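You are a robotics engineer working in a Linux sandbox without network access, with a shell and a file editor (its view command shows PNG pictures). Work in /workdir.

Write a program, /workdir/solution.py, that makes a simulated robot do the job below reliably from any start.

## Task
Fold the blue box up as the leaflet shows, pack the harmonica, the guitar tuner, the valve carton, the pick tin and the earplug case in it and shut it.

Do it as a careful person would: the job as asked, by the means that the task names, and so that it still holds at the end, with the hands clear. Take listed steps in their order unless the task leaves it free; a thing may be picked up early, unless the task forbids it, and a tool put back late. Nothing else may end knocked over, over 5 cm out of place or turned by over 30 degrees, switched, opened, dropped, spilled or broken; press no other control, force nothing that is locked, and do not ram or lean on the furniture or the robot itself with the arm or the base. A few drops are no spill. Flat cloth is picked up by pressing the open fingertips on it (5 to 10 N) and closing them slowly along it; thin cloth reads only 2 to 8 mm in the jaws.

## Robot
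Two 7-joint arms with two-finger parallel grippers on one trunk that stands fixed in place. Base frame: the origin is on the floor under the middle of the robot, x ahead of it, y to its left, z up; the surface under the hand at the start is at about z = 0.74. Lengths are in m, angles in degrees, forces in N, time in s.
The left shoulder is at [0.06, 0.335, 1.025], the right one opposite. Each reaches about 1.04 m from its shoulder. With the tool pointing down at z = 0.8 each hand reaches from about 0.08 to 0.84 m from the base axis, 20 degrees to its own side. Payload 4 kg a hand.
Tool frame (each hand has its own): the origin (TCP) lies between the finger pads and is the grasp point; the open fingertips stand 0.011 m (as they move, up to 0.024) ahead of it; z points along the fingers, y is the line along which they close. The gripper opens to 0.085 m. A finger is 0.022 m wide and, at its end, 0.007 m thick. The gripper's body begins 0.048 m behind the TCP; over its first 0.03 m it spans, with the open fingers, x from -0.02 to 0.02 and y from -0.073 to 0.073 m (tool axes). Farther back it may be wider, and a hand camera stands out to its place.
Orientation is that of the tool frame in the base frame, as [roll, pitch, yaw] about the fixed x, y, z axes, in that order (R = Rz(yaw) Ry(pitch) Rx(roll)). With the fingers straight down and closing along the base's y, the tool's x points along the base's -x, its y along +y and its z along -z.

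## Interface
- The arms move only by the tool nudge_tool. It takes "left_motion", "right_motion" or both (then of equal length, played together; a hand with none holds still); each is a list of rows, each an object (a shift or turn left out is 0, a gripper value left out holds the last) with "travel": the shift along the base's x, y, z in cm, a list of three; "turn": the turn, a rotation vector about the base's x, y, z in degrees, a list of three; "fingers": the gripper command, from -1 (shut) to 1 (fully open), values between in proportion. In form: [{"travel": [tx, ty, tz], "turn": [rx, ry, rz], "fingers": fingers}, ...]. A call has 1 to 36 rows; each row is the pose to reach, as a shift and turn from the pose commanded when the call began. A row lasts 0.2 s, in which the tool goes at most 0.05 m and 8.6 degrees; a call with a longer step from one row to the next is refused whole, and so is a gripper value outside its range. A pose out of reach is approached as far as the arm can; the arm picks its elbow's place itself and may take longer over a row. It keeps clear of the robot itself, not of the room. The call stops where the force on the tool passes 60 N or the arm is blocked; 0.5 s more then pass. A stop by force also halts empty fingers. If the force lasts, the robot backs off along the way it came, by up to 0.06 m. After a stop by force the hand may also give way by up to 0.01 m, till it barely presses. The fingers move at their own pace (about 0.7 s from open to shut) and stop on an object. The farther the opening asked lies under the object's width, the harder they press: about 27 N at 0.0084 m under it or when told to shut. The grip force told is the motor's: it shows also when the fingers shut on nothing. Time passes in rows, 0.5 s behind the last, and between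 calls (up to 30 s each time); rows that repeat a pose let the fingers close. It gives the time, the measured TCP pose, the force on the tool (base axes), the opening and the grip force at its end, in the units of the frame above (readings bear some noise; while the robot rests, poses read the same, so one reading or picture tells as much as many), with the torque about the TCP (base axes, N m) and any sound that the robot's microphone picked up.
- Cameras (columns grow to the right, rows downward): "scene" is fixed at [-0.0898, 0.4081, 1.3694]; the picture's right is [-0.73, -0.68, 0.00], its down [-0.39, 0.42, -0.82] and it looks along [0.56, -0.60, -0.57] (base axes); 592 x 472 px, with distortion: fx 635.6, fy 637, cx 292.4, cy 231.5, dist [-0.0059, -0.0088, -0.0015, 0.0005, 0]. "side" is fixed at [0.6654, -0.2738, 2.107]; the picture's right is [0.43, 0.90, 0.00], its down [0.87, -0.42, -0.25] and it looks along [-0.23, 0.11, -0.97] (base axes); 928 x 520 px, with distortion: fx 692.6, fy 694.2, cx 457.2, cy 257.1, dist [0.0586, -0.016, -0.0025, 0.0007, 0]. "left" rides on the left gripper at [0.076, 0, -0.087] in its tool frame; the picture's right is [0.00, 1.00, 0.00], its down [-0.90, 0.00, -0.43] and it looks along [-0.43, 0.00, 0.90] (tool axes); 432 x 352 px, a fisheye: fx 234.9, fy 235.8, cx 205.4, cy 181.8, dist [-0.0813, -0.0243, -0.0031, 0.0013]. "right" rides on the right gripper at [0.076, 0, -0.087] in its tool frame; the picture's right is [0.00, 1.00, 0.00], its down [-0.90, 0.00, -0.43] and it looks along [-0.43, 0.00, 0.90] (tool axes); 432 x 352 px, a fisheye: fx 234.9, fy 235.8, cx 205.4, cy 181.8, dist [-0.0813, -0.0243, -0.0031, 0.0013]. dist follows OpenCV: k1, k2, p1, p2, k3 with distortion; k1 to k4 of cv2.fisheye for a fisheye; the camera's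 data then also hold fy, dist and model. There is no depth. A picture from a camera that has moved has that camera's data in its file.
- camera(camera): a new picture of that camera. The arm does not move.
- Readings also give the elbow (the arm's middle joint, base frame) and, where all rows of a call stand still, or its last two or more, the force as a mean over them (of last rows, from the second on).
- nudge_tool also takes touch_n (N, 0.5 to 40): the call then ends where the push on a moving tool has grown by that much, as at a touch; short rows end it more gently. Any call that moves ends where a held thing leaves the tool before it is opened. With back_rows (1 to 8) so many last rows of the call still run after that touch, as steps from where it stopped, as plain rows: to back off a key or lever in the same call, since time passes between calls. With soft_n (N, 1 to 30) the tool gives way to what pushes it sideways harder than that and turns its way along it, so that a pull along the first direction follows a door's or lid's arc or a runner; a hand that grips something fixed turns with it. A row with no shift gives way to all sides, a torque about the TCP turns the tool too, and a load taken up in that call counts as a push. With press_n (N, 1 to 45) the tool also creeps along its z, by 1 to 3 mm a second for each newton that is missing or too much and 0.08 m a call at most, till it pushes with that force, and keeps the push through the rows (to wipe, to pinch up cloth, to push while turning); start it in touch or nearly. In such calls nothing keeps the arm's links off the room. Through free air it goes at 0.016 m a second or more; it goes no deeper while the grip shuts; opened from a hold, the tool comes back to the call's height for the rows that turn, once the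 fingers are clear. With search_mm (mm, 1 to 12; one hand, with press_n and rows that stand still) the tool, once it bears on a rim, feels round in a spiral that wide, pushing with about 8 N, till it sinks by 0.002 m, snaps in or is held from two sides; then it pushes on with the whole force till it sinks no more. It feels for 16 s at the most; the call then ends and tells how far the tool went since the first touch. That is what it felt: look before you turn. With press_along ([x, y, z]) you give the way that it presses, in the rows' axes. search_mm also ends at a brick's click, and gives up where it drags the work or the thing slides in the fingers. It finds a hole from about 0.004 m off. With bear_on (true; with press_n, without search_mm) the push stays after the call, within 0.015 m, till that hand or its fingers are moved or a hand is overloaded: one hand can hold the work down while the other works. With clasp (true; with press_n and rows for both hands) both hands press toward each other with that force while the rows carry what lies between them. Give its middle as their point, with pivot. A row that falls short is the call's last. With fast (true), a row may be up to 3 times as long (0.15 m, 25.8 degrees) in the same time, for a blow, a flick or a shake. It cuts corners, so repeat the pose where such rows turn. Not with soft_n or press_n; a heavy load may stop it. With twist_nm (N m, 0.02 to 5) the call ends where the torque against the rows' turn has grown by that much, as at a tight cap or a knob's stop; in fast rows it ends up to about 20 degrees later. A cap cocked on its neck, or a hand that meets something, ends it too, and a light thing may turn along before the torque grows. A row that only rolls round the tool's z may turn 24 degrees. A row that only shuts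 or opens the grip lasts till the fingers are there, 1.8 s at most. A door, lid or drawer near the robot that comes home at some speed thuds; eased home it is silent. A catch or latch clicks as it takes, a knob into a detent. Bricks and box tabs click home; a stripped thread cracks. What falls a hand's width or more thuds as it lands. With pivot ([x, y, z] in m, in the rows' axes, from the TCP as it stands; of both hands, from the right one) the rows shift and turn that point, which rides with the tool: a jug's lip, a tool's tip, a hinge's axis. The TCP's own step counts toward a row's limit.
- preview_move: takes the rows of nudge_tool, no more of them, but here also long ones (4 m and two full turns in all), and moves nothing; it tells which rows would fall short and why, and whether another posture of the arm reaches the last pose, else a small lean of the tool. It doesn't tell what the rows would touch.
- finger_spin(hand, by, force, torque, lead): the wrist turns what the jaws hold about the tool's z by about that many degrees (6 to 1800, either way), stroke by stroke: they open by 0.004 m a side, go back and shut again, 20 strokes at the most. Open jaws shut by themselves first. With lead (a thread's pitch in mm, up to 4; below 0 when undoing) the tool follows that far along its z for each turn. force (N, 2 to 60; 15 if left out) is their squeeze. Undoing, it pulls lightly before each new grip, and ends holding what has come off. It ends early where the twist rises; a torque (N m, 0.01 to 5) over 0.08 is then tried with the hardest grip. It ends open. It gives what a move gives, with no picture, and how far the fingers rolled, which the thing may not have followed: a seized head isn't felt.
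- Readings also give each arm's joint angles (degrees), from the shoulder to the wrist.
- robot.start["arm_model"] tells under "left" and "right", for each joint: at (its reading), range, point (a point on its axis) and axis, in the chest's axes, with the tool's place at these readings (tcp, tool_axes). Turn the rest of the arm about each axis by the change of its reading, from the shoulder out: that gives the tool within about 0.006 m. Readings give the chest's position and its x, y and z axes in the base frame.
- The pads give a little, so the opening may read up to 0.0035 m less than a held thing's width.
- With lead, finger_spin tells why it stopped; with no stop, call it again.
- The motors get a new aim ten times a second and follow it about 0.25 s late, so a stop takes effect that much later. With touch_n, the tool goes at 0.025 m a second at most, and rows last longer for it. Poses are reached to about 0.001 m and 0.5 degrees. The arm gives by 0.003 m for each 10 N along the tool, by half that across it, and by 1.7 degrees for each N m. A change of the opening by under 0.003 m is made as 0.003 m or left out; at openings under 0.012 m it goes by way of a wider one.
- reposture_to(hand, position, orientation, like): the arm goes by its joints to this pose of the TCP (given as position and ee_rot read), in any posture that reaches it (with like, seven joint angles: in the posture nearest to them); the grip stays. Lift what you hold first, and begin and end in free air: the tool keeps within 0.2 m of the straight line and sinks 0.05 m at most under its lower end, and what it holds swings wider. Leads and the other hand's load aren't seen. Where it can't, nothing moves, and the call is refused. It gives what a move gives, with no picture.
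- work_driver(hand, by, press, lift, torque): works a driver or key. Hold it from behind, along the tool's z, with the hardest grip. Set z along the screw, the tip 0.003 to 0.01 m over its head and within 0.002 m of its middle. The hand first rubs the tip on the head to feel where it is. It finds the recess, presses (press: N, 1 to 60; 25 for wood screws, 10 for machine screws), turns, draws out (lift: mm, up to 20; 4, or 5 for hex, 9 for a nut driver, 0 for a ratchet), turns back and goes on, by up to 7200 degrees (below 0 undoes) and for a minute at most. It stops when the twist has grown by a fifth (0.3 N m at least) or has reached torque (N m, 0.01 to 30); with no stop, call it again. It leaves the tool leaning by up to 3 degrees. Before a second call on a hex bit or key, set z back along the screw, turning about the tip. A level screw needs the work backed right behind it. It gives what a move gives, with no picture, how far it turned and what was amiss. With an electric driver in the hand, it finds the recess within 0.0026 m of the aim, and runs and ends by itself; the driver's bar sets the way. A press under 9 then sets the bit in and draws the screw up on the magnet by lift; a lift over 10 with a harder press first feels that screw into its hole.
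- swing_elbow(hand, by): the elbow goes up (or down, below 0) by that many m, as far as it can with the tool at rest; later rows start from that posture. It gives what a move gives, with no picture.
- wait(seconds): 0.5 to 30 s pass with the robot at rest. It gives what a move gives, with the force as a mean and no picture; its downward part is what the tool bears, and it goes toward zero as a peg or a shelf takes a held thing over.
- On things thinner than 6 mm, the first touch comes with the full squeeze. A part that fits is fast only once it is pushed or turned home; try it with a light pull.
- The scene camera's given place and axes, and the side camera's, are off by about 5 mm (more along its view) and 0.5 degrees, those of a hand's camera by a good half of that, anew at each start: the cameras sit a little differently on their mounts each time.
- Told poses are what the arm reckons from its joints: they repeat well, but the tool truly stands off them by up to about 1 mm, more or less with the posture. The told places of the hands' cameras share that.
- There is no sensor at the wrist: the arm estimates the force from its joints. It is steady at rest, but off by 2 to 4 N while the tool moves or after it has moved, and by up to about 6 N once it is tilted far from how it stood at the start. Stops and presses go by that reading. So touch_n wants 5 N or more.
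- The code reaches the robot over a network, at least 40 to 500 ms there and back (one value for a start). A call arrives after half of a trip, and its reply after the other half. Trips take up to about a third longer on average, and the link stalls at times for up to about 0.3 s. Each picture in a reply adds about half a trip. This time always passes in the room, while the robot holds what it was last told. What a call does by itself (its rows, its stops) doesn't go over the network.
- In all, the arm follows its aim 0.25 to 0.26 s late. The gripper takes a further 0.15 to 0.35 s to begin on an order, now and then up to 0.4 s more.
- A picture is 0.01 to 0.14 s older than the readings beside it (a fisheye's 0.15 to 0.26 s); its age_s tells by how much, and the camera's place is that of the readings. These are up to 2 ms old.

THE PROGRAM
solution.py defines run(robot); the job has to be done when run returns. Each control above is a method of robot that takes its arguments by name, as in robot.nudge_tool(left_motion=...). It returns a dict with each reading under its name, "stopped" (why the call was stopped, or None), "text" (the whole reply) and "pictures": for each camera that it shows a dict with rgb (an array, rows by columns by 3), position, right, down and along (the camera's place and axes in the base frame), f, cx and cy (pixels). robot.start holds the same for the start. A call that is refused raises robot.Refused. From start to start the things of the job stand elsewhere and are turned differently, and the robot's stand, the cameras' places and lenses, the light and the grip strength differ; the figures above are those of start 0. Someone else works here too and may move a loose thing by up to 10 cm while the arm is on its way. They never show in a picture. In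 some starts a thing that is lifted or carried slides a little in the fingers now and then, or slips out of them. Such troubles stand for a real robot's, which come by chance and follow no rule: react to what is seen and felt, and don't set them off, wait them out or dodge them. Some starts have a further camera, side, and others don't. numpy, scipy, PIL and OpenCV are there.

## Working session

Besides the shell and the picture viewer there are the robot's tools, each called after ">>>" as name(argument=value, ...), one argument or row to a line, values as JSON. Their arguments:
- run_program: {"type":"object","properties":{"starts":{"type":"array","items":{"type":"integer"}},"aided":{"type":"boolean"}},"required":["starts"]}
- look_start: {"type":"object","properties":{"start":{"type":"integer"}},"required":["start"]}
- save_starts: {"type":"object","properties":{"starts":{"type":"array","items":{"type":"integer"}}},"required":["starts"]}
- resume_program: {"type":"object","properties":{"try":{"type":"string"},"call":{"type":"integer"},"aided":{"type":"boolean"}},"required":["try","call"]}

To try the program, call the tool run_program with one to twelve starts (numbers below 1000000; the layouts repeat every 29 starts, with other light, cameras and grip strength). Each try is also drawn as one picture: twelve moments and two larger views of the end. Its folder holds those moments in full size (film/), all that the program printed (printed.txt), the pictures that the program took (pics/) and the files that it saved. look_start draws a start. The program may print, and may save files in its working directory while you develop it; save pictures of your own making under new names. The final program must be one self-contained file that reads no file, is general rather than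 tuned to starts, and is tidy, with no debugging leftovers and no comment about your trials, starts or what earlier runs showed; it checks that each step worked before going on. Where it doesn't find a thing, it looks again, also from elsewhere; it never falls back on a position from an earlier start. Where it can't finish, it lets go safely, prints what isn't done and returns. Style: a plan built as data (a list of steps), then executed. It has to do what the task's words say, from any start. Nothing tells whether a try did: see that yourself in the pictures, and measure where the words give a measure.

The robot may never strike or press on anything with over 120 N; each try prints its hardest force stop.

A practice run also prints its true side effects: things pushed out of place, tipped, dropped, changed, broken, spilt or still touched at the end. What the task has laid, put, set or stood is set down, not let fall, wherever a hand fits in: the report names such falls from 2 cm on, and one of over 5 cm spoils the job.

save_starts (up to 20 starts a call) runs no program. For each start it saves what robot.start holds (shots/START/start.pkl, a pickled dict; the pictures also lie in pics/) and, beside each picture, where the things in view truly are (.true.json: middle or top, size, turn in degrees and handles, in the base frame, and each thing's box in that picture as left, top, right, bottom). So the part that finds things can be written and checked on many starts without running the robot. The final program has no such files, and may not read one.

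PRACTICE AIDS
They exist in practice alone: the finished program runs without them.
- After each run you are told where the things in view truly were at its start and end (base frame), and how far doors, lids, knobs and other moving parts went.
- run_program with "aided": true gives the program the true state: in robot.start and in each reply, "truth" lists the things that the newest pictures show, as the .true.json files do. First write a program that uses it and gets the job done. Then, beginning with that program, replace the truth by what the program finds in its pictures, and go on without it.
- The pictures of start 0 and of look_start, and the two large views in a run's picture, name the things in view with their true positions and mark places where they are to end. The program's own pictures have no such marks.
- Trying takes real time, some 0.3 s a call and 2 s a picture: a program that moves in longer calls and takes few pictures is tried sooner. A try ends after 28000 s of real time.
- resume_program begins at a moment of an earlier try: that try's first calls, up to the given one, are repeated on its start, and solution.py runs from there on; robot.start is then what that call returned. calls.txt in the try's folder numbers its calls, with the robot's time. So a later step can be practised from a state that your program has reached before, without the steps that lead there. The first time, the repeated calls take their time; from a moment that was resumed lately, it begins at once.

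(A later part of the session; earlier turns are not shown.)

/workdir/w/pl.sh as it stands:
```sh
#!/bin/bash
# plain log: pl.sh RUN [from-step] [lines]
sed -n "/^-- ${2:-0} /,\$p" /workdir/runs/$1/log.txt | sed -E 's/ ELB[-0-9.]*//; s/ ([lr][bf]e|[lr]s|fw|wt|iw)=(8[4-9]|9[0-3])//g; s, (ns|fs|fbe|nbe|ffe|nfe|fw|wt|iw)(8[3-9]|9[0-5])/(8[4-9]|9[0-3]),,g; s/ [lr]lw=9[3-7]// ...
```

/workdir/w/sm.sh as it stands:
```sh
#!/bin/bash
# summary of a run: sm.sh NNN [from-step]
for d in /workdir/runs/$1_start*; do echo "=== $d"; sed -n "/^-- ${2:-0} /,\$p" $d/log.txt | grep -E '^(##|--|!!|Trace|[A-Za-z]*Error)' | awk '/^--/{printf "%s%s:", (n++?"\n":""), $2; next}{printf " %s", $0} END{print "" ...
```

>>> run_program(
  starts=[6,10,23,27,24,14,20,26],
  aided=true,
)

```text
start 6: the program ran to its end; ended at 1342 s after 607 calls; force stops 0; side effects: none; picture: runs/056_start6/film.png
truly, at the start (base frame, m): blue box middle [0.417, -0.085, 0.741], turned -177.0 degrees; harmonica middle [0.444, 0.328, 0.749], turned -118.0 degrees; blue box inside top [0.417, -0.086, 0.743], turned -177.0 degrees; guitar tuner middle [0.537, 0.329, 0.748], turned 120.0 degrees; valve carton middle [0.466, 0.191, 0.752], turned -62.0 degrees; pick tin middle [0.55, 0.139, 0.749], turned 91.0 degrees; earplug case middle [0.689, 0.13, 0.749], turned -82.0 degrees; blue box left side middle [0.54, -0.079, 0.741], turned to 0.0 degrees (shut 90.0, open 0.0); blue box front wall middle [0.412, 0.024, 0.741], turned to -0.0 degrees (shut 90.0, open 0.0); blue box left front ear middle [0.535, 0.029, 0.741], turned to -0.0 degrees (shut 90.0, open 0.0); blue box wall top middle [0.41, 0.054, 0.741], turned to -0.0 degrees (shut 90.0, open 0.0); blue box inner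 wall middle [0.409, 0.083, 0.741], turned to -0.0 degrees (shut 90.0, open 0.0); blue box back wall middle [0.422, -0.193, 0.741], turned to -0.0 degrees (shut 90.0, open 0.0); blue box left back ear middle [0.544, -0.186, 0.741], turned to 0.0 degrees (shut 90.0, open 0.0); blue box right side middle [0.294, -0.09, 0.741], turned to -0.0 degrees (shut 90.0, open 0.0); blue box right front ear middle [0.289, 0.017, 0.741], turned to -0.0 degrees (shut 90.0, open 0.0)
truly, at the end (base frame, m): blue box middle [0.475, -0.076, 0.741], turned -176.0 degrees; harmonica middle [0.479, -0.125, 0.752], turned -176.0 degrees; blue box inside top [0.476, -0.077, 0.743], turned -176.0 degrees; guitar tuner middle [0.498, -0.056, 0.751], turned 94.0 degrees; valve carton middle [0.45, -0.06, 0.755], turned -86.0 degrees; pick tin middle [0.412, -0.077, 0.752], turned 94.0 degrees; earplug case middle [0.539, -0.069, 0.752], turned -86.0 degrees; blue box wall top middle [0.47, 0.003, 0.795], turned to 80.9 degrees (shut 90.0, open 0.0); blue box front wall middle [0.47, 0.006, 0.768], turned to 89.6 degrees (shut 90.0, open 0.0); blue box inner wall middle [0.47, 0.0, 0.769], turned to 99.5 degrees (shut 90.0, open 0.0); blue box lid flap middle [0.471, -0.005, 0.771], turned to 85.5 degrees (shut 90.0, open 0.0); blue box lid middle [0.476, -0.083, 0.794], turned to 93.0 degrees (shut 90.0, open 0.0); blue box right front ear middle [0.403, -0.002, 0.768], turned to 89.6 degrees (shut 90.0, open 0.0); blue box left front ear middle [0.537, 0.007, 0.768], turned to 89.6 degrees (shut 90.0, open 0.0); blue box back wall middle [0.481, -0.158, 0.768], turned to 87.7 degrees (shut 90.0, open 0.0); blue box right back ear middle [0.414, -0.158, 0.768], turned to 89.5 degrees (shut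 90.0, open 0.0)
truly, parts that move: blue box left side turns from 90 (shut) to 0 (open) degrees: 0 at the start, 0 to 146 on the way, 88.8 at the end; blue box front wall turns from 90 (shut) to 0 (open) degrees: -0 at the start, -0.1 to 90.5 on the way, 89.6 at the end; blue box left front ear turns from 90 (shut) to 0 (open) degrees: -0 at the start, -27.4 to 144.7 on the way, 89.6 at the end; blue box wall top turns from 90 (shut) to 0 (open) degrees: -0 at the start, -0 to 85.1 on the way, 80.9 at the end; blue box inner wall turns from 90 (shut) to 0 (open) degrees: -0 at the start, -0 to 150.4 on the way, 99.5 at the end; blue box back wall turns from 90 (shut) to 0 (open) degrees: -0 at the start, -0.3 to 90.2 on the way, 87.7 at the end; blue box left back ear turns from 90 (shut) to 0 (open) degrees: 0 at the start, -27.4 to 147.1 on the way, 89.5 at the end; blue box right side turns from 90 (shut) to 0 (open) degrees: -0 at the start, -0 to 146.6 on the way, 89.4 at the end
done t=1341 wall=1859

start 10: the program ran to its end; ended at 1126 s after 506 calls; force stops 0; side effects: none; picture: runs/056_start10/film.png
truly, at the start (base frame, m): blue box middle [0.567, -0.096, 0.741], turned -180.0 degrees; harmonica middle [0.477, 0.17, 0.749], turned 128.0 degrees; blue box inside top [0.567, -0.098, 0.743], turned -180.0 degrees; guitar tuner middle [0.68, 0.346, 0.748], turned -63.0 degrees; valve carton middle [0.598, 0.288, 0.752], turned 56.0 degrees; pick tin middle [0.709, 0.237, 0.749], turned 76.0 degrees; earplug case middle [0.512, 0.311, 0.749], turned -42.0 degrees; blue box right side middle [0.443, -0.097, 0.741], turned to 0.0 degrees (shut 90.0, open 0.0); blue box right back ear middle [0.444, -0.205, 0.741],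 turned to 0.0 degrees (shut 90.0, open 0.0); blue box right front ear middle [0.443, 0.01, 0.741], turned to -0.0 degrees (shut 90.0, open 0.0); blue box back wall middle [0.567, -0.204, 0.741], turned to -0.0 degrees (shut 90.0, open 0.0); blue box front wall middle [0.566, 0.012, 0.741], turned to -0.0 degrees (shut 90.0, open 0.0); blue box right lid wing middle [0.456, -0.312, 0.741], turned to 0.0 degrees (shut 90.0, open 0.0); blue box wall top middle [0.566, 0.042, 0.741], turned to -0.0 degrees (shut 90.0, open 0.0); blue box inner wall middle [0.565, 0.071, 0.741], turned to -0.0 degrees (shut 90.0, open 0.0); blue box lid middle [0.568, -0.307, 0.741], turned to 0.0 degrees (shut 90.0, open 0.0)
truly, at the end (base frame, m): blue box middle [0.513, -0.073, 0.741], turned -176.0 degrees; harmonica middle [0.515, -0.122, 0.752], turned -176.0 degrees; blue box inside top [0.513, -0.074, 0.743], turned -176.0 degrees; guitar tuner middle [0.537, -0.053, 0.751], turned -86.0 degrees; valve carton middle [0.489, -0.056, 0.755], turned -86.0 degrees; pick tin middle [0.451, -0.073, 0.752], turned 94.0 degrees; earplug case middle [0.577, -0.065, 0.752], turned -87.0 degrees; blue box wall top middle [0.508, 0.006, 0.795], turned to 82.9 degrees (shut 90.0, open 0.0); blue box front wall middle [0.508, 0.009, 0.768], turned to 89.6 degrees (shut 90.0, open 0.0); blue box inner wall middle [0.509, 0.002, 0.769], turned to 97.5 degrees (shut 90.0, open 0.0); blue box lid flap middle [0.509, -0.002, 0.771], turned to 85.7 degrees (shut 90.0, open 0.0); blue box lid middle [0.514, -0.08, 0.794], turned to 92.8 degrees (shut 90.0, open 0.0); blue box right front ear middle [0.441, 0.001, 0.768], turned to 89.6 degrees (shut 90.0, open 0.0); blue box left front ear middle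 [0.576, 0.01, 0.768], turned to 89.6 degrees (shut 90.0, open 0.0); blue box back wall middle [0.519, -0.155, 0.768], turned to 87.7 degrees (shut 90.0, open 0.0); blue box right back ear middle [0.451, -0.155, 0.768], turned to 89.5 degrees (shut 90.0, open 0.0)
truly, parts that move: blue box right side turns from 90 (shut) to 0 (open) degrees: 0 at the start, 0 to 146.6 on the way, 89.4 at the end; blue box right back ear turns from 90 (shut) to 0 (open) degrees: 0 at the start, -27.9 to 147.9 on the way, 89.5 at the end; blue box right front ear turns from 90 (shut) to 0 (open) degrees: -0 at the start, -27.9 to 147.7 on the way, 89.6 at the end; blue box back wall turns from 90 (shut) to 0 (open) degrees: -0 at the start, -0.5 to 90.5 on the way, 87.7 at the end; blue box front wall turns from 90 (shut) to 0 (open) degrees: -0 at the start, -0.1 to 90.5 on the way, 89.6 at the end; blue box right lid wing turns from 90 (shut) to 0 (open) degrees: 0 at the start, 0 to 161.1 on the way, 96.1 at the end; blue box wall top turns from 90 (shut) to 0 (open) degrees: -0 at the start, -0 to 86.7 on the way, 82.9 at the end; blue box inner wall turns from 90 (shut) to 0 (open) degrees: -0 at the start, -0 to 149.1 on the way, 97.5 at the end
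done t=1126 wall=1537

start 23: the program ran to its end; ended at 1276 s after 559 calls; force stops 0; side effects: none; picture: runs/056_start23/film.png
truly, at the start (base frame, m): blue box middle [0.452, -0.159, 0.741], turned 175.0 degrees; harmonica middle [0.322, 0.332, 0.749], turned 81.0 degrees; blue box inside top [0.452, -0.16, 0.743], turned 175.0 degrees; guitar tuner middle [0.58, 0.219, 0.748], turned 155.0 degrees; valve carton middle [0.518, 0.32, 0.752], turned 83.0 degrees; pick tin middle [0.595, 0.106, 0.749], turned -135.0 degrees; earplug case middle [0.503, 0.138, 0.749], turned -108.0 degrees; blue box right front ear middle [0.339, -0.042, 0.741], turned to -0.0 degrees (shut 90.0, open 0.0); blue box wall top middle [0.464, -0.021, 0.741], turned to -0.0 degrees (shut 90.0, open 0.0); blue box front wall middle [0.461, -0.051, 0.741], turned to -0.0 degrees (shut 90.0, open 0.0); blue box inner wall middle [0.466, 0.008, 0.741], turned to -0.0 degrees (shut 90.0, open 0.0); folded orange t-shirt middle [0.463, 0.59, 0.771], turned -89.0 degrees; blue box right side middle [0.33, -0.149, 0.741], turned to 0.0 degrees (shut 90.0, open 0.0); orange t-shirt middle [0.715, 0.544, 0.778], its own corners (two of the hem, then the upper outer ends) [[0.703, 0.525, 0.745], [0.712, 0.577, 0.746], [0.686, 0.633, 0.745], [0.776, 0.495, 0.745]], the middle of its top edge [0.708, 0.57, 0.813], 18% lying open; folded orange t-shirt middle [0.473, 0.594, 0.75], turned -91.0 degrees; card tray middle [0.715, 0.555, 0.762], turned -90.0 degrees
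truly, at the end (base frame, m): blue box middle [0.473, -0.075, 0.741], turned -177.0 degrees; harmonica middle [0.476, -0.126, 0.752], turned -177.0 degrees; blue box inside top [0.473, -0.077, 0.743], turned -177.0 degrees; guitar tuner middle [0.499, -0.055, 0.751], turned 93.0 degrees; valve carton middle [0.451, -0.06, 0.755], turned 93.0 degrees; pick tin middle [0.414, -0.077, 0.752], turned -87.0 degrees; earplug case middle [0.538, -0.07, 0.752], turned -87.0 degrees; blue box wall top middle [0.469, 0.003, 0.795], turned to 82.8 degrees (shut 90.0, open 0.0); blue box front wall middle [0.468, 0.007, 0.768], turned to 89.6 degrees (shut 90.0, open 0.0); blue box inner wall middle [0.469, 0.0, 0.769], turned to 97.7 degrees (shut 90.0, open 0.0); blue box lid flap middle [0.469, -0.004, 0.769], turned to 85.0 degrees (shut 90.0, open 0.0); blue box lid middle [0.474, -0.082, 0.793], turned to 93.4 degrees (shut 90.0, open 0.0); blue box right front ear middle [0.401, -0.001, 0.768], turned to 89.6 degrees (shut 90.0, open 0.0); blue box left front ear middle [0.536, 0.008, 0.768], turned to 89.6 degrees (shut 90.0, open 0.0); blue box back wall middle [0.478, -0.157, 0.768], turned to 87.7 degrees (shut 90.0, open 0.0); blue box right back ear middle [0.411, -0.157, 0.768], turned to 89.5 degrees (shut 90.0, open 0.0)
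truly, parts that move: blue box right front ear turns from 90 (shut) to 0 (open) degrees: -0 at the start, -27.9 to 145.7 on the way, 89.6 at the end; blue box wall top turns from 90 (shut) to 0 (open) degrees: -0 at the start, -0 to 87.8 on the way, 82.8 at the end; blue box front wall turns from 90 (shut) to 0 (open) degrees: -0 at the start, -0.1 to 90.5 on the way, 89.6 at the end; blue box inner wall turns from 90 (shut) to 0 (open) degrees: -0 at the start, -0 to 153.4 on the way, 97.7 at the end; blue box right side turns from 90 (shut) to 0 (open) degrees: 0 at the start, 0 to 146.8 on the way, 89.6 at the end; blue box left front ear turns from 90 (shut) to 0 (open) degrees: -0 at the start, -27.9 to 146.7 on the way, 89.6 at the end; blue box right back ear turns from 90 (shut) to 0 (open) degrees: 0 at the start, -27.9 to 147.6 on the way, 89.5 at the end; blue box left side turns from 90 (shut) to 0 (open) degrees: 0 at the start, 0 to 146.6 on the way, 89.5 at the end
done t=1275 wall=1696

start 27: the program ran to its end; ended at 1279 s after 594 calls; force stops 0; side effects: none; picture: runs/056_start27/film.png
truly, at the start (base frame, m): blue box middle [0.391, -0.111, 0.741], turned -168.0 degrees; harmonica middle [0.368, 0.267, 0.749], turned 109.0 degrees; blue box inside top [0.392, -0.112, 0.743], turned -168.0 degrees; guitar tuner middle [0.296, 0.154, 0.748], turned 138.0 degrees; valve carton middle [0.401, 0.158, 0.752], turned -5.0 degrees; pick tin middle [0.407, 0.397, 0.749], turned 98.0 degrees; earplug case middle [0.57, 0.326, 0.749], turned -95.0 degrees; blue box front wall middle [0.369, -0.005, 0.741], turned to -0.0 degrees (shut 90.0, open 0.0); blue box wall top middle [0.363, 0.024, 0.741], turned to -0.0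 degrees (shut 90.0, open 0.0); blue box inner wall middle [0.357, 0.053, 0.741], turned to -0.0 degrees (shut 90.0, open 0.0); blue box left front ear middle [0.49, 0.02, 0.741], turned to -0.0 degrees (shut 90.0, open 0.0); blue box right front ear middle [0.249, -0.031, 0.741], turned to -0.0 degrees (shut 90.0, open 0.0); blue box left side middle [0.512, -0.085, 0.741], turned to 0.0 degrees (shut 90.0, open 0.0); blue box right side middle [0.271, -0.136, 0.741], turned to 0.0 degrees (shut 90.0, open 0.0); folded orange t-shirt middle [0.413, 0.59, 0.771], turned -89.0 degrees; orange t-shirt middle [0.665, 0.544, 0.778], its own corners (two of the hem, then the upper outer ends) [[0.653, 0.525, 0.745], [0.662, 0.577, 0.746], [0.636, 0.633, 0.745], [0.726, 0.495, 0.745]], the middle of its top edge [0.658, 0.57, 0.813], 18% lying open
truly, at the end (base frame, m): blue box middle [0.461, -0.077, 0.741], turned -177.0 degrees; harmonica middle [0.462, -0.127, 0.752], turned -177.0 degrees; blue box inside top [0.461, -0.078, 0.743], turned -177.0 degrees; guitar tuner middle [0.484, -0.06, 0.751], turned 93.0 degrees; valve carton middle [0.436, -0.063, 0.755], turned -87.0 degrees; pick tin middle [0.399, -0.078, 0.752], turned 93.0 degrees; earplug case middle [0.525, -0.071, 0.752], turned -87.0 degrees; blue box wall top middle [0.456, 0.002, 0.795], turned to 80.9 degrees (shut 90.0, open 0.0); blue box front wall middle [0.456, 0.005, 0.768], turned to 89.5 degrees (shut 90.0, open 0.0); blue box inner wall middle [0.456, -0.002, 0.769], turned to 98.4 degrees (shut 90.0, open 0.0); blue box lid flap middle [0.457, -0.006, 0.772], turned to 87.3 degrees (shut 90.0, open 0.0); blue box lid middle [0.461, -0.084, 0.795], turned to 92.3 degrees (shut 90.0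, open 0.0); blue box right front ear middle [0.389, -0.002, 0.768], turned to 89.6 degrees (shut 90.0, open 0.0); blue box back wall middle [0.466, -0.159, 0.768], turned to 87.6 degrees (shut 90.0, open 0.0); blue box left back ear middle [0.533, -0.151, 0.768], turned to 89.6 degrees (shut 90.0, open 0.0); blue box right lid wing middle [0.372, -0.086, 0.774], turned to 96.7 degrees (shut 90.0, open 0.0)
truly, parts that move: blue box front wall turns from 90 (shut) to 0 (open) degrees: -0 at the start, -0.1 to 90.5 on the way, 89.5 at the end; blue box wall top turns from 90 (shut) to 0 (open) degrees: -0 at the start, -0.1 to 84.7 on the way, 80.9 at the end; blue box inner wall turns from 90 (shut) to 0 (open) degrees: -0 at the start, -0 to 149.8 on the way, 98.4 at the end; blue box left front ear turns from 90 (shut) to 0 (open) degrees: -0 at the start, -25.6 to 145.3 on the way, 89.6 at the end; blue box right front ear turns from 90 (shut) to 0 (open) degrees: -0 at the start, -22.4 to 148.7 on the way, 89.6 at the end; blue box left side turns from 90 (shut) to 0 (open) degrees: 0 at the start, 0 to 145.4 on the way, 89.3 at the end; blue box right side turns from 90 (shut) to 0 (open) degrees: 0 at the start, 0 to 144.2 on the way, 89.3 at the end; blue box back wall turns from 90 (shut) to 0 (open) degrees: -0 at the start, -0.3 to 90.5 on the way, 87.6 at the end
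done t=1279 wall=1816

start 24: the program ran to its end; ended at 1174 s after 529 calls; force stops 0; side effects: none; picture: runs/056_start24/film.png
truly, at the start (base frame, m): blue box middle [0.558, -0.347, 0.741], turned 166.0 degrees; harmonica middle [0.445, -0.094, 0.749], turned 64.0 degrees; blue box inside top [0.558, -0.349, 0.743], turned 166.0 degrees; guitar tuner middle [0.681, -0.041, 0.748], turned -62.0 degrees; valve carton middle [0.569, 0.078, 0.752], turned 134.0 degrees; pick tin middle [0.744, 0.072, 0.749], turned 3.0 degrees; earplug case middle [0.456, 0.049, 0.749], turned -134.0 degrees; blue box right side middle [0.439, -0.317, 0.741], turned to 0.0 degrees (shut 90.0, open 0.0); blue box right front ear middle [0.466, -0.212, 0.741], turned to -0.0 degrees (shut 90.0, open 0.0); blue box front wall middle [0.585, -0.242, 0.741], turned to -0.0 degrees (shut 90.0, open 0.0); blue box right back ear middle [0.412, -0.421, 0.741], turned to 0.0 degrees (shut 90.0, open 0.0); blue box wall top middle [0.592, -0.213, 0.741], turned to -0.0 degrees (shut 90.0, open 0.0); blue box inner wall middle [0.6, -0.185, 0.741], turned to -0.0 degrees (shut 90.0, open 0.0); blue box back wall middle [0.531, -0.452, 0.741], turned to -0.0 degrees (shut 90.0, open 0.0); folded orange t-shirt middle [0.513, 0.391, 0.771], turned -89.0 degrees; blue box left side middle [0.677, -0.378, 0.741], turned to 0.0 degrees (shut 90.0, open 0.0)
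truly, at the end (base frame, m): blue box middle [0.463, -0.227, 0.741], turned -179.0 degrees; harmonica middle [0.46, -0.277, 0.752], turned -179.0 degrees; blue box inside top [0.463, -0.229, 0.743], turned -179.0 degrees; guitar tuner middle [0.485, -0.209, 0.751], turned -89.0 degrees; valve carton middle [0.438, -0.213, 0.755], turned 91.0 degrees; pick tin middle [0.399, -0.227, 0.752], turned 91.0 degrees; earplug case middle [0.527, -0.223, 0.752], turned -89.0 degrees; blue box wall top middle [0.461, -0.149, 0.795], turned to 86.1 degrees (shut 90.0, open 0.0); blue box front wall middle [0.461, -0.145, 0.768], turned to 89.5 degrees (shut 90.0, open 0.0); blue box inner wall middle [0.462, -0.152, 0.769], turned to 94.3 degrees (shut 90.0, open 0.0); blue box lid flap middle [0.462, -0.157, 0.771], turned to 85.7 degrees (shut 90.0, open 0.0); blue box lid middle [0.464, -0.234, 0.794], turned to 92.7 degrees (shut 90.0, open 0.0); blue box right front ear middle [0.394, -0.15, 0.768], turned to 89.6 degrees (shut 90.0, open 0.0); blue box left front ear middle [0.529, -0.147, 0.768], turned to 89.6 degrees (shut 90.0, open 0.0); blue box back wall middle [0.465, -0.31, 0.768], turned to 87.7 degrees (shut 90.0, open 0.0); blue box right back ear middle [0.398, -0.307, 0.768], turned to 89.5 degrees (shut 90.0, open 0.0)
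truly, parts that move: blue box right side turns from 90 (shut) to 0 (open) degrees: 0 at the start, 0 to 145.4 on the way, 89.4 at the end; blue box right front ear turns from 90 (shut) to 0 (open) degrees: -0 at the start, -25.5 to 146 on the way, 89.6 at the end; blue box front wall turns from 90 (shut) to 0 (open) degrees: -0 at the start, -0.1 to 90.5 on the way, 89.5 at the end; blue box right back ear turns from 90 (shut) to 0 (open) degrees: 0 at the start, -25.5 to 149.1 on the way, 89.5 at the end; blue box wall top turns from 90 (shut) to 0 (open) degrees: -0 at the start, -0 to 90.7 on the way, 86.1 at the end; blue box inner wall turns from 90 (shut) to 0 (open) degrees: -0 at the start, -0 to 146.3 on the way, 94.3 at the end; blue box back wall turns from 90 (shut) to 0 (open) degrees: -0 at the start, -0.5 to 90.5 on the way, 87.7 at the end; blue box left side turns from 90 (shut) to 0 (open) degrees: 0 at the start, 0 to 141.6 on the way, 89.1 at the end
done t=1174 wall=1732

start 14: the program ran to its end; ended at 158 s after 70 calls; force stops 0; side effects: none; picture: runs/056_start14/film.png
truly, at the start (base frame, m): blue box middle [0.398, -0.215, 0.741], turned -155.0 degrees; harmonica middle [0.313, 0.054, 0.749], turned 176.0 degrees; blue box inside top [0.399, -0.217, 0.743], turned -155.0 degrees; guitar tuner middle [0.578, 0.118, 0.748], turned -63.0 degrees; valve carton middle [0.429, 0.05, 0.752], turned 146.0 degrees; pick tin middle [0.517, 0.024, 0.749], turned 87.0 degrees; earplug case middle [0.384, 0.274, 0.749], turned -109.0 degrees; orange t-shirt middle [0.615, 0.394, 0.778], its own corners (two of the hem, then the upper outer ends) [[0.603, 0.375, 0.745], [0.612, 0.427, 0.746], [0.586, 0.483,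 0.745], [0.676, 0.345, 0.745]], the middle of its top edge [0.608, 0.42, 0.813], 18% lying open; blue box left side middle [0.51, -0.163, 0.741], turned to 0.0 degrees (shut 90.0, open 0.0); blue box front wall middle [0.352, -0.117, 0.741], turned to -0.0 degrees (shut 90.0, open 0.0); card tray middle [0.615, 0.405, 0.762], turned -90.0 degrees; blue box left front ear middle [0.464, -0.066, 0.741], turned to -0.0 degrees (shut 90.0, open 0.0); folded orange t-shirt middle [0.363, 0.44, 0.771], turned -89.0 degrees; blue box wall top middle [0.34, -0.09, 0.741], turned to -0.0 degrees (shut 90.0, open 0.0); blue box inner wall middle [0.327, -0.063, 0.741], turned to -0.0 degrees (shut 90.0, open 0.0); blue box back wall middle [0.444, -0.313, 0.741], turned to -0.0 degrees (shut 90.0, open 0.0)
truly, at the end (base frame, m): blue box middle [0.398, -0.215, 0.741], turned -155.0 degrees; harmonica middle [0.313, 0.054, 0.749], turned 176.0 degrees; blue box inside top [0.399, -0.217, 0.743], turned -155.0 degrees; guitar tuner middle [0.578, 0.118, 0.748], turned -63.0 degrees; valve carton middle [0.429, 0.05, 0.752], turned 146.0 degrees; pick tin middle [0.517, 0.024, 0.749], turned 87.0 degrees; earplug case middle [0.384, 0.274, 0.749], turned -109.0 degrees; blue box inner wall middle [0.327, -0.063, 0.741], turned to -0.0 degrees (shut 90.0, open 0.0); blue box wall top middle [0.34, -0.09, 0.741], turned to -0.0 degrees (shut 90.0, open 0.0); blue box back wall middle [0.444, -0.313, 0.741], turned to -0.0 degrees (shut 90.0, open 0.0); blue box front wall middle [0.352, -0.117, 0.741], turned to -0.0 degrees (shut 90.0, open 0.0); blue box right back ear middle [0.332, -0.365, 0.741], turned to 0.0 degrees (shut 90.0, open 0.0); blue box right front ear middle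 [0.241, -0.17, 0.741], turned to -0.0 degrees (shut 90.0, open 0.0); blue box right side middle [0.287, -0.267, 0.741], turned to 0.0 degrees (shut 90.0, open 0.0); blue box left back ear middle [0.555, -0.261, 0.741], turned to 0.0 degrees (shut 90.0, open 0.0); blue box left front ear middle [0.464, -0.066, 0.741], turned to -0.0 degrees (shut 90.0, open 0.0)
truly, parts that move: blue box left side turns from 90 (shut) to 0 (open) degrees: 0 at the start, 0 to 0 on the way, 0 at the end; blue box front wall turns from 90 (shut) to 0 (open) degrees: -0 at the start, -0 to -0 on the way, -0 at the end; blue box left front ear turns from 90 (shut) to 0 (open) degrees: -0 at the start, -0 to -0 on the way, -0 at the end; blue box wall top turns from 90 (shut) to 0 (open) degrees: -0 at the start, -0 to -0 on the way, -0 at the end; blue box inner wall turns from 90 (shut) to 0 (open) degrees: -0 at the start, -0 to -0 on the way, -0 at the end; blue box back wall turns from 90 (shut) to 0 (open) degrees: -0 at the start, -0 to -0 on the way, -0 at the end; blue box left back ear turns from 90 (shut) to 0 (open) degrees: 0 at the start, 0 to 0 on the way, 0 at the end; blue box left lid wing turns from 90 (shut) to 0 (open) degrees: 0 at the start, 0 to 0 on the way, 0 at the end
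NOT DONE 1 fold up the near side ['the near side stands at -1 degrees']

start 20: the program ran to its end; ended at 1236 s after 565 calls; force stops 0; side effects: none; picture: runs/056_start20/film.png
truly, at the start (base frame, m): blue box middle [0.378, -0.122, 0.741], turned -176.0 degrees; harmonica middle [0.367, 0.153, 0.749], turned 164.0 degrees; blue box inside top [0.378, -0.124, 0.743], turned -176.0 degrees; guitar tuner middle [0.503, 0.256, 0.748], turned 122.0 degrees; valve carton middle [0.512, 0.111, 0.752], turned 33.0 degrees; pick tin middle [0.296, 0.363, 0.749], turned 67.0 degrees; earplug case middle [0.305, 0.284, 0.749], turned -142.0 degrees; orange t-shirt middle [0.615, 0.495, 0.778], its own corners (two of the hem, then the upper outer ends) [[0.603, 0.476, 0.745], [0.612, 0.527, 0.746], [0.585, 0.583, 0.745], [0.676, 0.445, 0.745]], the middle of its top edge [0.608, 0.52, 0.813], 18% lying open; box leaflet middle [0.702, -0.166, 0.873], turned -106.0 degrees; card tray middle [0.615, 0.505, 0.762], turned -90.0 degrees; blue box left side middle [0.501, -0.114, 0.741], turned to 0.0 degrees (shut 90.0, open 0.0); blue box left front ear middle [0.493, -0.007, 0.741], turned to -0.0 degrees (shut 90.0, open 0.0); blue box left back ear middle [0.508, -0.221, 0.741], turned to 0.0 degrees (shut 90.0, open 0.0); folded orange t-shirt middle [0.363, 0.54, 0.771], turned -89.0 degrees; blue box front wall middle [0.37, -0.014, 0.741], turned to -0.0 degrees (shut 90.0, open 0.0); folded orange t-shirt middle [0.373, 0.545, 0.75], turned -91.0 degrees
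truly, at the end (base frame, m): blue box middle [0.36, -0.149, 0.741], turned -164.0 degrees; harmonica middle [0.374, -0.197, 0.752], turned -165.0 degrees; blue box inside top [0.361, -0.15, 0.743], turned -164.0 degrees; guitar tuner middle [0.379, -0.125, 0.751], turned 106.0 degrees; valve carton middle [0.333, -0.138, 0.755], turned -75.0 degrees; pick tin middle [0.299, -0.164, 0.752], turned 106.0 degrees; earplug case middle [0.422, -0.129, 0.752], turned -75.0 degrees; blue box wall top middle [0.339, -0.073, 0.795], turned to 83.3 degrees (shut 90.0, open 0.0); blue box front wall middle [0.338, -0.07, 0.768], turned to 89.6 degrees (shut 90.0, open 0.0); blue box inner wall middle [0.34, -0.076, 0.769], turned to 96.9 degrees (shut 90.0, open 0.0); blue box lid flap middle [0.341, -0.081, 0.772], turned to 86.4 degrees (shut 90.0, open 0.0); blue box lid middle [0.362, -0.155, 0.794], turned to 92.4 degrees (shut 90.0, open 0.0); blue box right front ear middle [0.274, -0.091, 0.768], turned to 89.6 degrees (shut 90.0, open 0.0); blue box left front ear middle [0.404, -0.055, 0.768], turned to 89.6 degrees (shut 90.0, open 0.0); blue box back wall middle [0.383, -0.228, 0.768], turned to 87.6 degrees (shut 90.0, open 0.0); blue box right back ear middle [0.317, -0.242, 0.768], turned to 89.5 degrees (shut 90.0, open 0.0)
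truly, parts that move: blue box left side turns from 90 (shut) to 0 (open) degrees: 0 at the start, 0 to 146.1 on the way, 89.3 at the end; blue box left front ear turns from 90 (shut) to 0 (open) degrees: -0 at the start, -27.7 to 146.8 on the way, 89.6 at the end; blue box left back ear turns from 90 (shut) to 0 (open) degrees: 0 at the start, -27.7 to 146.2 on the way, 89.5 at the end; blue box front wall turns from 90 (shut) to 0 (open) degrees: -0 at the start, -0.1 to 90.5 on the way, 89.6 at the end; blue box back wall turns from 90 (shut) to 0 (open) degrees: -0 at the start, -0.5 to 90.5 on the way, 87.6 at the end; blue box inner wall turns from 90 (shut) to 0 (open) degrees: -0 at the start, -0 to 154.5 on the way, 96.9 at the end; blue box wall top turns from 90 (shut) to 0 (open) degrees: -0 at the start, -0 to 87.7 on the way, 83.3 at the end; blue box left lid wing turns from 90 (shut) to 0 (open) degrees: 0 at the start, 0 to 159 on the way, 94.6 at the end
done t=1236 wall=1643

start 26: the program ran to its end; ended at 132 s after 60 calls; force stops 0; side effects: none; picture: runs/056_start26/film.png
truly, at the start (base frame, m): blue box middle [0.381, -0.305, 0.741], turned -171.0 degrees; harmonica middle [0.321, 0.132, 0.749], turned -74.0 degrees; blue box inside top [0.381, -0.307, 0.743], turned -171.0 degrees; guitar tuner middle [0.528, 0.109, 0.748], turned -165.0 degrees; valve carton middle [0.343, -0.004, 0.752], turned 127.0 degrees; pick tin middle [0.487, 0.008, 0.749], turned 79.0 degrees; earplug case middle [0.431, 0.124, 0.749], turned -39.0 degrees; blue box left side middle [0.503, -0.286, 0.741], turned to 0.0 degrees (shut 90.0, open 0.0); blue box back wall middle [0.398, -0.412, 0.741], turned to -0.0 degrees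 (shut 90.0, open 0.0); blue box left back ear middle [0.519, -0.392, 0.741], turned to 0.0 degrees (shut 90.0, open 0.0); orange t-shirt middle [0.615, 0.345, 0.778], its own corners (two of the hem, then the upper outer ends) [[0.603, 0.326, 0.745], [0.612, 0.377, 0.746], [0.585, 0.433, 0.745], [0.676, 0.295, 0.745]], the middle of its top edge [0.608, 0.37, 0.813], 18% lying open; blue box front wall middle [0.364, -0.198, 0.741], turned to -0.0 degrees (shut 90.0, open 0.0); box leaflet middle [0.708, -0.335, 0.873], turned -94.0 degrees; blue box left front ear middle [0.486, -0.18, 0.741], turned to -0.0 degrees (shut 90.0, open 0.0); blue box wall top middle [0.36, -0.169, 0.741], turned to -0.0 degrees (shut 90.0, open 0.0); blue box right side middle [0.259, -0.324, 0.741], turned to 0.0 degrees (shut 90.0, open 0.0)
truly, at the end (base frame, m): blue box middle [0.381, -0.305, 0.741], turned -171.0 degrees; harmonica middle [0.321, 0.132, 0.749], turned -74.0 degrees; blue box inside top [0.381, -0.307, 0.743], turned -171.0 degrees; guitar tuner middle [0.528, 0.109, 0.748], turned -165.0 degrees; valve carton middle [0.343, -0.004, 0.752], turned 127.0 degrees; pick tin middle [0.487, 0.008, 0.749], turned 79.0 degrees; earplug case middle [0.431, 0.124, 0.749], turned -39.0 degrees; blue box inner wall middle [0.355, -0.14, 0.741], turned to -0.0 degrees (shut 90.0, open 0.0); blue box wall top middle [0.36, -0.169, 0.741], turned to -0.0 degrees (shut 90.0, open 0.0); blue box back wall middle [0.398, -0.412, 0.741], turned to -0.0 degrees (shut 90.0, open 0.0); blue box front wall middle [0.364, -0.198, 0.741], turned to -0.0 degrees (shut 90.0, open 0.0); blue box right back ear middle [0.276, -0.43, 0.741], turned to 0.0 degrees (shut 90.0, open 0.0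); blue box right front ear middle [0.243, -0.218, 0.741], turned to -0.0 degrees (shut 90.0, open 0.0); blue box right side middle [0.259, -0.324, 0.741], turned to 0.0 degrees (shut 90.0, open 0.0); blue box left back ear middle [0.519, -0.392, 0.741], turned to 0.0 degrees (shut 90.0, open 0.0); blue box left front ear middle [0.486, -0.18, 0.741], turned to -0.0 degrees (shut 90.0, open 0.0)
truly, parts that move: blue box left side turns from 90 (shut) to 0 (open) degrees: 0 at the start, 0 to 0 on the way, 0 at the end; blue box back wall turns from 90 (shut) to 0 (open) degrees: -0 at the start, -0 to -0 on the way, -0 at the end; blue box left back ear turns from 90 (shut) to 0 (open) degrees: 0 at the start, 0 to 0 on the way, 0 at the end; blue box front wall turns from 90 (shut) to 0 (open) degrees: -0 at the start, -0 to -0 on the way, -0 at the end; blue box left front ear turns from 90 (shut) to 0 (open) degrees: -0 at the start, -0 to -0 on the way, -0 at the end; blue box wall top turns from 90 (shut) to 0 (open) degrees: -0 at the start, -0 to -0 on the way, -0 at the end; blue box right side turns from 90 (shut) to 0 (open) degrees: 0 at the start, 0 to 0 on the way, 0 at the end; blue box inner wall turns from 90 (shut) to 0 (open) degrees: -0 at the start, -0 to -0 on the way, -0 at the end
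NOT DONE 1 fold up the near side ['the near side stands at -1 degrees']
```

```bash
cd /workdir/w; ./pl.sh 056_start14 1 30; ./pl.sh 056_start26 1 20; grep -c . ../runs/056_*/log.txt; grep -H '!!' ../runs/056_*/log.txt | cut -c1-200
```

```text
-- 1 fold up the near side
47 R[-24.6 35.4 14.2] F[-2 0 0] box[1. 0.5]-0 
48 L[155.1 -18. 117.6] F[-1 -4 0] box[1. 0.5]-0 left hand out of reach, approached as far as the arm can: row 24 (row 24: the arm would meet the other arm; sh
!! Failed: the left hand was stopped: out of reach
49 L[9.9 -209.8 200. ] F[2 -1 0] box[1. 0.5]-0 
50 R[10.2 70.1 220.3] F[-2 -1 2] box[1. 0.5]-0 
51 box[1. 0.5]-0 
53 box[1. 0.5]-0 
## box(399,-214,205) err(-0.5,-0.8,0.3) out 0.07 0.07 ns-2/0
fold up the near side: the near side stands at -2 degrees
55 R[-24.2 35.2 14.6] F[-3 0 2] box[0.8 0.6]-0 
56 L[153.1 -19.1 118.9] F[1 -3 -1] box[0.8 0.6]-0 left hand out of reach, approached as far as the arm can: row 24 (row 24: the arm would meet the other arm; sh
!! Failed: the left hand was stopped: out of reach
57 L[9.6 -210. 199.2] F[1 -3 0] box[0.8 0.6]-0 
58 R[10.5 70.5 220.4] F[-1 1 -1] box[0.8 0.6]-0 
59 box[0.8 0.6]-0 
61 box[0.8 0.6]-0 
## box(398,-214,205) err(-0.3,-0.8,0.2) out 0.07 0.06 ns-2/0
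fold up the near side: the near side stands at -2 degrees
63 R[-23.9 35.1 14.3] F[-3 -2 2] box[0.7 0.6]-0 
64 L[153.3 -18.8 117.4] F[-2 -1 0] box[0.7 0.6]-0 left hand out of reach, approached as far as the arm can: row 24 (row 24: the arm would meet the other arm; sh
!! Failed: the left hand was stopped: out of reach
65 L[9.8 -210. 200.1] F[3 -2 -1] box[0.7 0.6]-0 
66 R[10. 70.1 220.9] F[-3 0 -1] box[0.7 0.6]-0 
67 box[0.7 0.6]-0 
69 box[0.7 0.6]-0 
## box(399,-214,205) err(-0.5,-0.6,0.3) out 0.07 0.06 ns-1/0
fold up the near side: the near side stands at -1 degrees
== 1: call 70 t=157 wall=172 
-- 1 fold up the near side
37 R[-24. 33.9 14.2] F[0 0 1] box[0.8 1.6]-0 
38 L[165.5 -2.8 110.9] F[-1 0 0] box[0.8 1.6]-0 left hand out of reach, approached as far as the arm can: row 25 (row 25: the arm would meet the other arm; sh
!! Failed: the left hand was stopped: out of reach
39 L[10. -209.7 199.8] F[0 0 2] box[0.8 1.6]-0 
40 R[10.8 69.9 219.9] F[1 0 0] box[0.8 1.6]-0 
41 box[0.8 1.6]-0 
43 box[0.8 1.6]-0 
## box(381,-303,189) err(-0.5,-1.5,-0.0) out 0.07 0.05 ns-2/0
fold up the near side: the near side stands at -2 degrees
45 R[-24.2 34.3 13.9] F[0 0 0] box[0.6 1.5]-0 
46 L[165.5 -2.5 111.1] F[-1 0 0] box[0.6 1.5]-0 left hand out of reach, approached as far as the arm can: row 25 (row 25: the arm would meet the other arm; sh
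!! Failed: the left hand was stopped: out of reach
47 L[9.9 -210.1 200.8] F[0 1 0] box[0.6 1.5]-0 
48 R[10.9 70.2 220.3] F[1 -1 1] box[0.6 1.5]-0 
49 box[0.6 1.5]-0 
51 box[0.6 1.5]-0 
## box(381,-303,189) err(-0.3,-1.6,-0.1) out 0.07 0.05 ns-1/0
fold up the near side: the near side stands at -1 degrees
53 R[-24.2 34.1 14.3] F[1 1 0] box[0.4 1.6]0 
../runs/056_start10/log.txt:525
../runs/056_start14/log.txt:67
../runs/056_start20/log.txt:584
../runs/056_start23/log.txt:579
../runs/056_start24/log.txt:548
../runs/056_start26/log.txt:57
../runs/056_start27/log.txt:613
../runs/056_start6/log.txt:627
../runs/056_start14/log.txt:!! Failed: the left hand was stopped: out of reach
../runs/056_start14/log.txt:!! Failed: the left hand was stopped: out of reach
../runs/056_start14/log.txt:!! Failed: the left hand was stopped: out of reach
../runs/056_start26/log.txt:!! Failed: the left hand was stopped: out of reach
../runs/056_start26/log.txt:!! Failed: the left hand was stopped: out of reach
../runs/056_start26/log.txt:!! Failed: the left hand was stopped: out of reach
../runs/056_start6/log.txt:!! Failed: the left hand was stopped: stopped in row 11 (left hand): the held thing left the tool; the commanded pose is now the measured one
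```

```bash
cd /workdir/w; for s in 6 27 23; do ./sm.sh 056 0 330 | sed -n "/start$s\$/,/^27:/p"; done
```

```text
=== /workdir/runs/056_start6
0: box(415,-83,183) err(1.4,-1.4,0.0) 0.08 0.06
1: box(417,-83,182) err(1.6,-1.5,0.1) 0.10 0.08
2: box(435,-146,183) err(1.4,-1.0,-0.3) 0.09 0.08
3: box(433,-147,183) err(0.6,-1.1,-0.0) 0.12 0.11
4: box(470,-150,183) err(0.6,-1.7,0.0) 0.13 0.11
5: box(470,-150,183) err(0.4,-1.1,0.0) 0.13 0.10 fs82/80
6: box(469,-150,183) err(0.9,-1.3,-0.0) 0.12 0.08 ns83/82 fs80/80
7: box(469,-149,183) err(1.1,-1.4,-0.1) 0.10 0.07 ns83/82 fs81/81
8: box(469,-149,183) err(0.6,-1.3,-0.1) 0.10 0.06 ns83/82 fs81/81
9: box(469,-149,183) err(0.8,-1.3,-0.1) 0.10 0.06 ns83/82 fs81/81
10: box(468,-149,183) err(0.9,-1.3,-0.2) 0.10 0.06 fs81/81
11: box(468,-150,183) err(0.9,-1.1,-0.1) 0.10 0.06
12: box(468,-150,183) err(0.8,-1.5,0.0) 0.15 0.07 iw101/89
13: box(467,-151,183) err(1.1,-1.6,0.3) 0.07 0.09 iw98/90 fw44/42
14: box(467,-151,183) err(1.3,-1.6,0.2) 0.07 0.09 iw98/90 fw44/42
15: box(469,-143,183) err(0.5,0.9,0.0) 0.09 0.13 iw99/83 fw54/52 box(469,-142,183) err(1.0,-1.6,0.1) 0.16 0.06 iw90/96 wt90/83
16: box(438,-149,180) err(0.7,-0.9,-0.1) 0.16 0.06 iw90/96 wt90/83
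17: box(436,-150,180) err(0.8,-0.7,-0.3) 0.16 0.07 iw90/96 wt90/83 fwg95/97
18: box(473,-75,183) err(0.5,-0.4,-0.2) 0.16 0.07 iw90/96 wt90/83 fwg96/97
19: box(475,-75,183) err(0.7,-0.6,-0.3) 0.16 0.07 iw90/96 wt90/83 fwg95/96 nw102/97
20: box(475,-73,184) err(0.5,-1.0,-0.3) 0.15 0.06 iw90/96 wt90/83 fwg95/96 nw100/97 flap40/51
21: box(475,-74,184) err(0.8,-0.2,-0.2) 0.14 0.07 iw90/96 wt90/83 fwg96/96 nw98/97 flap44/46 bw38/38 lid0/0
22: see300 0.09 [ 86 483] see300 0.83 [-1 -1] see120 0.87 [-1 -1] see120 0.88 [ 0 -2] held guitar tuner [ 1.4  0.4 -6.9] tilt 0 w36.0 box(475,-74,184) err(1.2,-0.0,-0.1) 0.13 0.06 iw90/96 wt90/83 fwg96/96 nw98/97 flap46/46 bw37/38 lid1/0
23: see300 0.14 [244  33] see300 0.45 [ 1 -1] see120 0.39 [ 0 -1] see120 0.32 [-1 -1] held valve carton [  0.4  -0.1 -10.1] tilt 1 w24.4 box(475,-74,184) err(1.2,0.1,-0.1) 0.13 0.06 iw90/96 wt90/83 fwg96/96 nw97/97 flap47/46 bw36/38 lid2/0
24: see300 0.90 [1 1] see120 0.73 [0 0] see120 0.85 [0 1] held pick tin [-0.  -0.2 -9.2] tilt 0 w58.8 box(475,-74,184) err(1.4,0.2,-0.1) 0.14 0.07 iw90/96 wt90/83 fwg96/96 nw97/97 flap47/46 bw36/38 lid2/0
25: see300 0.82 [-1  2] see120 0.88 [-1  0] see120 0.66 [-1  1] !! Failed: the left hand was stopped: stopped in row 11 (left hand): the held thing left the tool; the commanded pose is now the measured one box(475,-74,184) err(1.1,0.3,-0.1) 0.14 0.06 iw90/96 wt90/83 fwg96/96 nw97/97 flap47/46 bw36/38 lid2/0 see300 0.84 [0 0] see
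26: see300 0.18 [-60 405] see300 0.54 [1 0] see120 0.63 [1 0] see120 0.79 [-1  1] held harmonica [ 1.3 -0.4 -6.4] tilt 0 w27.9 box(475,-74,184) err(1.2,0.4,-0.1) 0.14 0.06 iw90/96 wt90/83 fwg96/96 nw97/97 flap46/46 bw36/38 lid2/0
27: box(474,-76,184) err(0.6,-0.1,-0.2) 0.15 0.07 iw90/100 wt90/81 fwg96/96 nw97/96 flap88/86 bw90/88 lid91/93
=== /workdir/runs/056_start27
0: box(391,-109,192) err(0.2,-1.8,0.1) 0.06 0.06
1: box(393,-109,192) err(0.5,-1.4,-0.1) 0.06 0.07 ns-0/0 box(398,-108,191) err(0.6,-1.5,0.0) 0.08 0.08
2: box(399,-146,180) err(0.5,-1.4,-0.2) 0.07 0.07
3: box(397,-146,180) err(0.4,-1.4,0.1) 0.10 0.10
4: box(445,-132,183) err(0.2,-1.7,-0.0) 0.10 0.10
5: box(445,-132,183) err(0.0,-1.8,-0.1) 0.10 0.09 fs81/81
6: box(444,-132,183) err(0.7,-1.5,-0.0) 0.10 0.08 ns81/81 fs80/81
7: box(444,-132,183) err(0.6,-1.3,0.1) 0.08 0.06 ns80/80 fs81/81
8: box(445,-132,183) err(0.3,-1.3,0.1) 0.08 0.05 ns81/81 fs81/81
9: box(444,-132,183) err(0.4,-1.4,0.1) 0.08 0.05 ns81/81 fs81/81
10: box(444,-132,183) err(0.6,-1.2,0.1) 0.08 0.05 fs81/81
11: box(444,-132,183) err(0.5,-1.4,0.1) 0.08 0.05
12: box(444,-133,183) err(0.4,-0.4,-0.2) 0.10 0.06 iw97/89
13: box(444,-133,183) err(0.9,-0.7,-0.0) 0.06 0.08 iw98/89 fw45/43
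14: box(444,-133,183) err(1.2,-0.4,0.0) 0.06 0.08 iw98/89 fw44/43
15: box(446,-134,183) err(0.9,-0.1,-0.0) 0.10 0.04 iw90/96 wt90/83
16: box(395,-150,180) err(-0.2,-0.1,-0.1) 0.10 0.05 iw90/96 wt90/83
17: box(393,-151,179) err(0.2,-0.1,-0.2) 0.11 0.05 iw90/96 wt90/83 fwg96/96
18: box(459,-74,183) err(0.0,-0.4,-0.1) 0.11 0.05 iw90/96 wt90/83 fwg96/96
19: box(461,-74,183) err(-0.2,0.2,-0.3) 0.11 0.06 iw90/97 wt90/83 fwg95/96 nw101/98
20: box(461,-73,183) err(0.1,0.5,-0.2) 0.09 0.06 iw90/97 wt90/82 fwg95/96 nw99/98 flap47/52
21: box(461,-75,184) err(-0.1,1.7,-0.4) 0.07 0.07 iw90/97 wt90/82 fwg96/96 nw98/97 flap44/46 bw40/39 lid-0/0
22: see300 0.82 [0 0] see120 0.85 [-1  0] see120 0.65 [-1  0] held guitar tuner [ 0.8  0.3 -6.7] tilt 0 w36.0 box(461,-75,184) err(-0.0,1.6,-0.5) 0.08 0.06 iw90/97 wt90/82 fwg96/96 nw98/97 flap45/46 bw39/39 lid-0/0
23: see300 0.58 [-2  1] see120 0.36 [-2  1] see120 0.86 [-2  1] held valve carton [ 2.9  0.3 -9.1] tilt 0 w24.8 box(461,-75,184) err(0.1,1.6,-0.5) 0.08 0.07 iw90/97 wt90/82 fwg96/96 nw98/97 flap45/46 bw39/39 lid-0/0
24: see300 0.12 [-125  443] see300 0.76 [ 0 -2] see120 0.81 [ 0 -2] see120 0.87 [ 0 -1] held pick tin [ 0.8  0.2 -7.8] tilt 0 w59.2 box(461,-75,183) err(0.1,1.8,-0.5) 0.08 0.07 iw90/97 wt90/82 fwg96/96 nw98/97 flap45/46 bw39/39 lid0/0
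25: see300 0.15 [ 409 -189] see300 0.95 [-2  1] see120 0.89 [0 0] see120 0.74 [-1  0] held earplug case [ 0.8 -0.  -8.4] tilt 0 w48.0 box(461,-75,183) err(0.2,2.0,-0.5) 0.08 0.07 iw90/97 wt90/82 fwg96/96 nw98/97 flap45/46 bw39/39 lid0/0
26: see300 0.41 [-3 -1] see120 0.54 [ 1 -2] see120 0.61 [-1  0] held harmonica [-0.5  0.7 -6.9] tilt 0 w27.9 box(461,-75,184) err(-0.1,2.2,-0.4) 0.08 0.07 iw90/97 wt90/82 fwg96/96 nw98/97 flap45/46 bw38/39 lid1/0
27: box(461,-78,183) err(0.3,0.6,0.4) 0.08 0.05 iw90/98 wt90/81 fwg96/96 nw98/97 flap88/87 bw90/88 lid96/92
=== /workdir/runs/056_start23
0: box(454,-158,175) err(-1.3,-1.0,-0.0) 0.06 0.06
1: box(455,-158,175) err(-1.0,-1.0,0.2) 0.08 0.08
2: box(470,-150,183) err(-0.9,-0.7,0.0) 0.08 0.08
3: box(468,-150,182) err(-0.9,-1.0,0.0) 0.11 0.11
4: box(468,-150,182) err(-0.9,-1.1,0.0) 0.11 0.11
5: box(469,-150,182) err(-1.3,-0.8,-0.0) 0.12 0.11 fs83/82 fbe82/87
6: box(468,-150,182) err(-1.0,-0.9,0.1) 0.10 0.09 ns83/82 fs82/82
7: box(468,-150,182) err(-1.1,-1.1,0.1) 0.08 0.07 ns82/82 fs81/82
8: box(468,-150,182) err(-1.5,-0.7,0.0) 0.08 0.06 ns82/82 fs82/82
9: box(468,-150,182) err(-1.5,-0.7,0.0) 0.08 0.06 ns82/82 fs82/82
10: box(468,-151,182) err(-1.2,-0.5,0.0) 0.08 0.06 fs82/82
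11: box(467,-151,182) err(-1.0,-0.5,-0.1) 0.08 0.06
12: box(467,-152,182) err(-1.3,0.2,0.1) 0.10 0.07 iw97/91
13: box(466,-152,182) err(-0.7,-0.2,-0.1) 0.07 0.09 iw98/92 fw44/43
14: box(466,-153,182) err(-0.8,-0.0,-0.2) 0.06 0.09 iw99/92 fw44/43
15: box(466,-153,182) err(-0.6,0.3,0.0) 0.12 0.06
16: box(466,-153,182) err(-1.0,0.5,-0.0) 0.12 0.06
17: box(465,-154,181) err(-1.1,0.4,0.1) 0.13 0.07 iw90/94 fwg97/97
18: box(473,-74,183) err(-1.2,0.2,0.0) 0.12 0.06 iw90/94 fwg96/97
19: box(475,-74,183) err(-1.3,0.3,-0.2) 0.13 0.06 iw90/94 fwg96/97 nw102/99
20: box(475,-73,183) err(-1.1,0.8,-0.1) 0.11 0.07 iw90/94 fwg96/97 nw101/99 flap47/50
21: box(475,-74,183) err(-1.6,2.1,0.1) 0.10 0.07 iw90/94 fwg97/97 nw100/98 flap45/46 bw39/38 lid-0/0
22: see300 0.87 [1 1] see120 0.94 [2 0] see120 0.88 [1 0] held guitar tuner [-2.  -0.5 -6.5] tilt 0 w36.0 box(475,-74,183) err(-1.7,2.5,0.2) 0.09 0.08 iw90/94 fwg97/97 nw100/98 flap45/46 bw39/38 lid-1/0
23: see300 0.12 [369 -59] see300 0.78 [-2  0] see120 0.27 [0 0] see120 0.31 [0 1] see120 0.16 [0 1] see300 0.05 [-2  1] see300 0.71 [-3 -2] see120 0.36 [0 0] see120 0.42 [-3  0] held valve carton [ -0.   -0.3 -10.9] tilt 0 w24.5 box(475,-74,183) err(-1.7,2.3,0.2) 0.09 0.08 iw90/94 fwg96/97 nw99/98 flap45/46 bw38/38 lid-0/0
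24: see300 0.87 [-1 -1] see120 0.62 [0 1] see120 0.76 [0 0] held pick tin [ 0.2 -0.2 -8.1] tilt 0 w59.0 box(475,-74,183) err(-1.7,2.4,0.1) 0.10 0.08 iw90/94 fwg96/97 nw100/98 flap45/46 bw38/38 lid0/0
25: see300 0.91 [ 1 -1] see120 0.90 [1 1] see120 0.54 [-1  1] held earplug case [-0.9 -0.3 -8.5] tilt 0 w47.9 box(475,-75,183) err(-1.4,2.7,0.2) 0.10 0.09 iw90/94 fwg96/97 nw99/98 flap46/46 bw38/38 lid1/0
26: see300 0.35 [-2  0] see120 0.48 [2 0] see120 0.37 [-1 -1] held harmonica [-1.6  0.4 -6.3] tilt 0 w28.1 box(474,-74,183) err(-1.2,2.5,0.3) 0.10 0.09 iw90/94 fwg96/97 nw99/98 flap46/46 bw38/38 lid1/0
27: box(474,-76,184) err(-1.4,1.1,0.5) 0.11 0.06 iw90/98 wt90/83 fwg96/96 nw99/98 flap88/85 bw90/88 lid91/93
```

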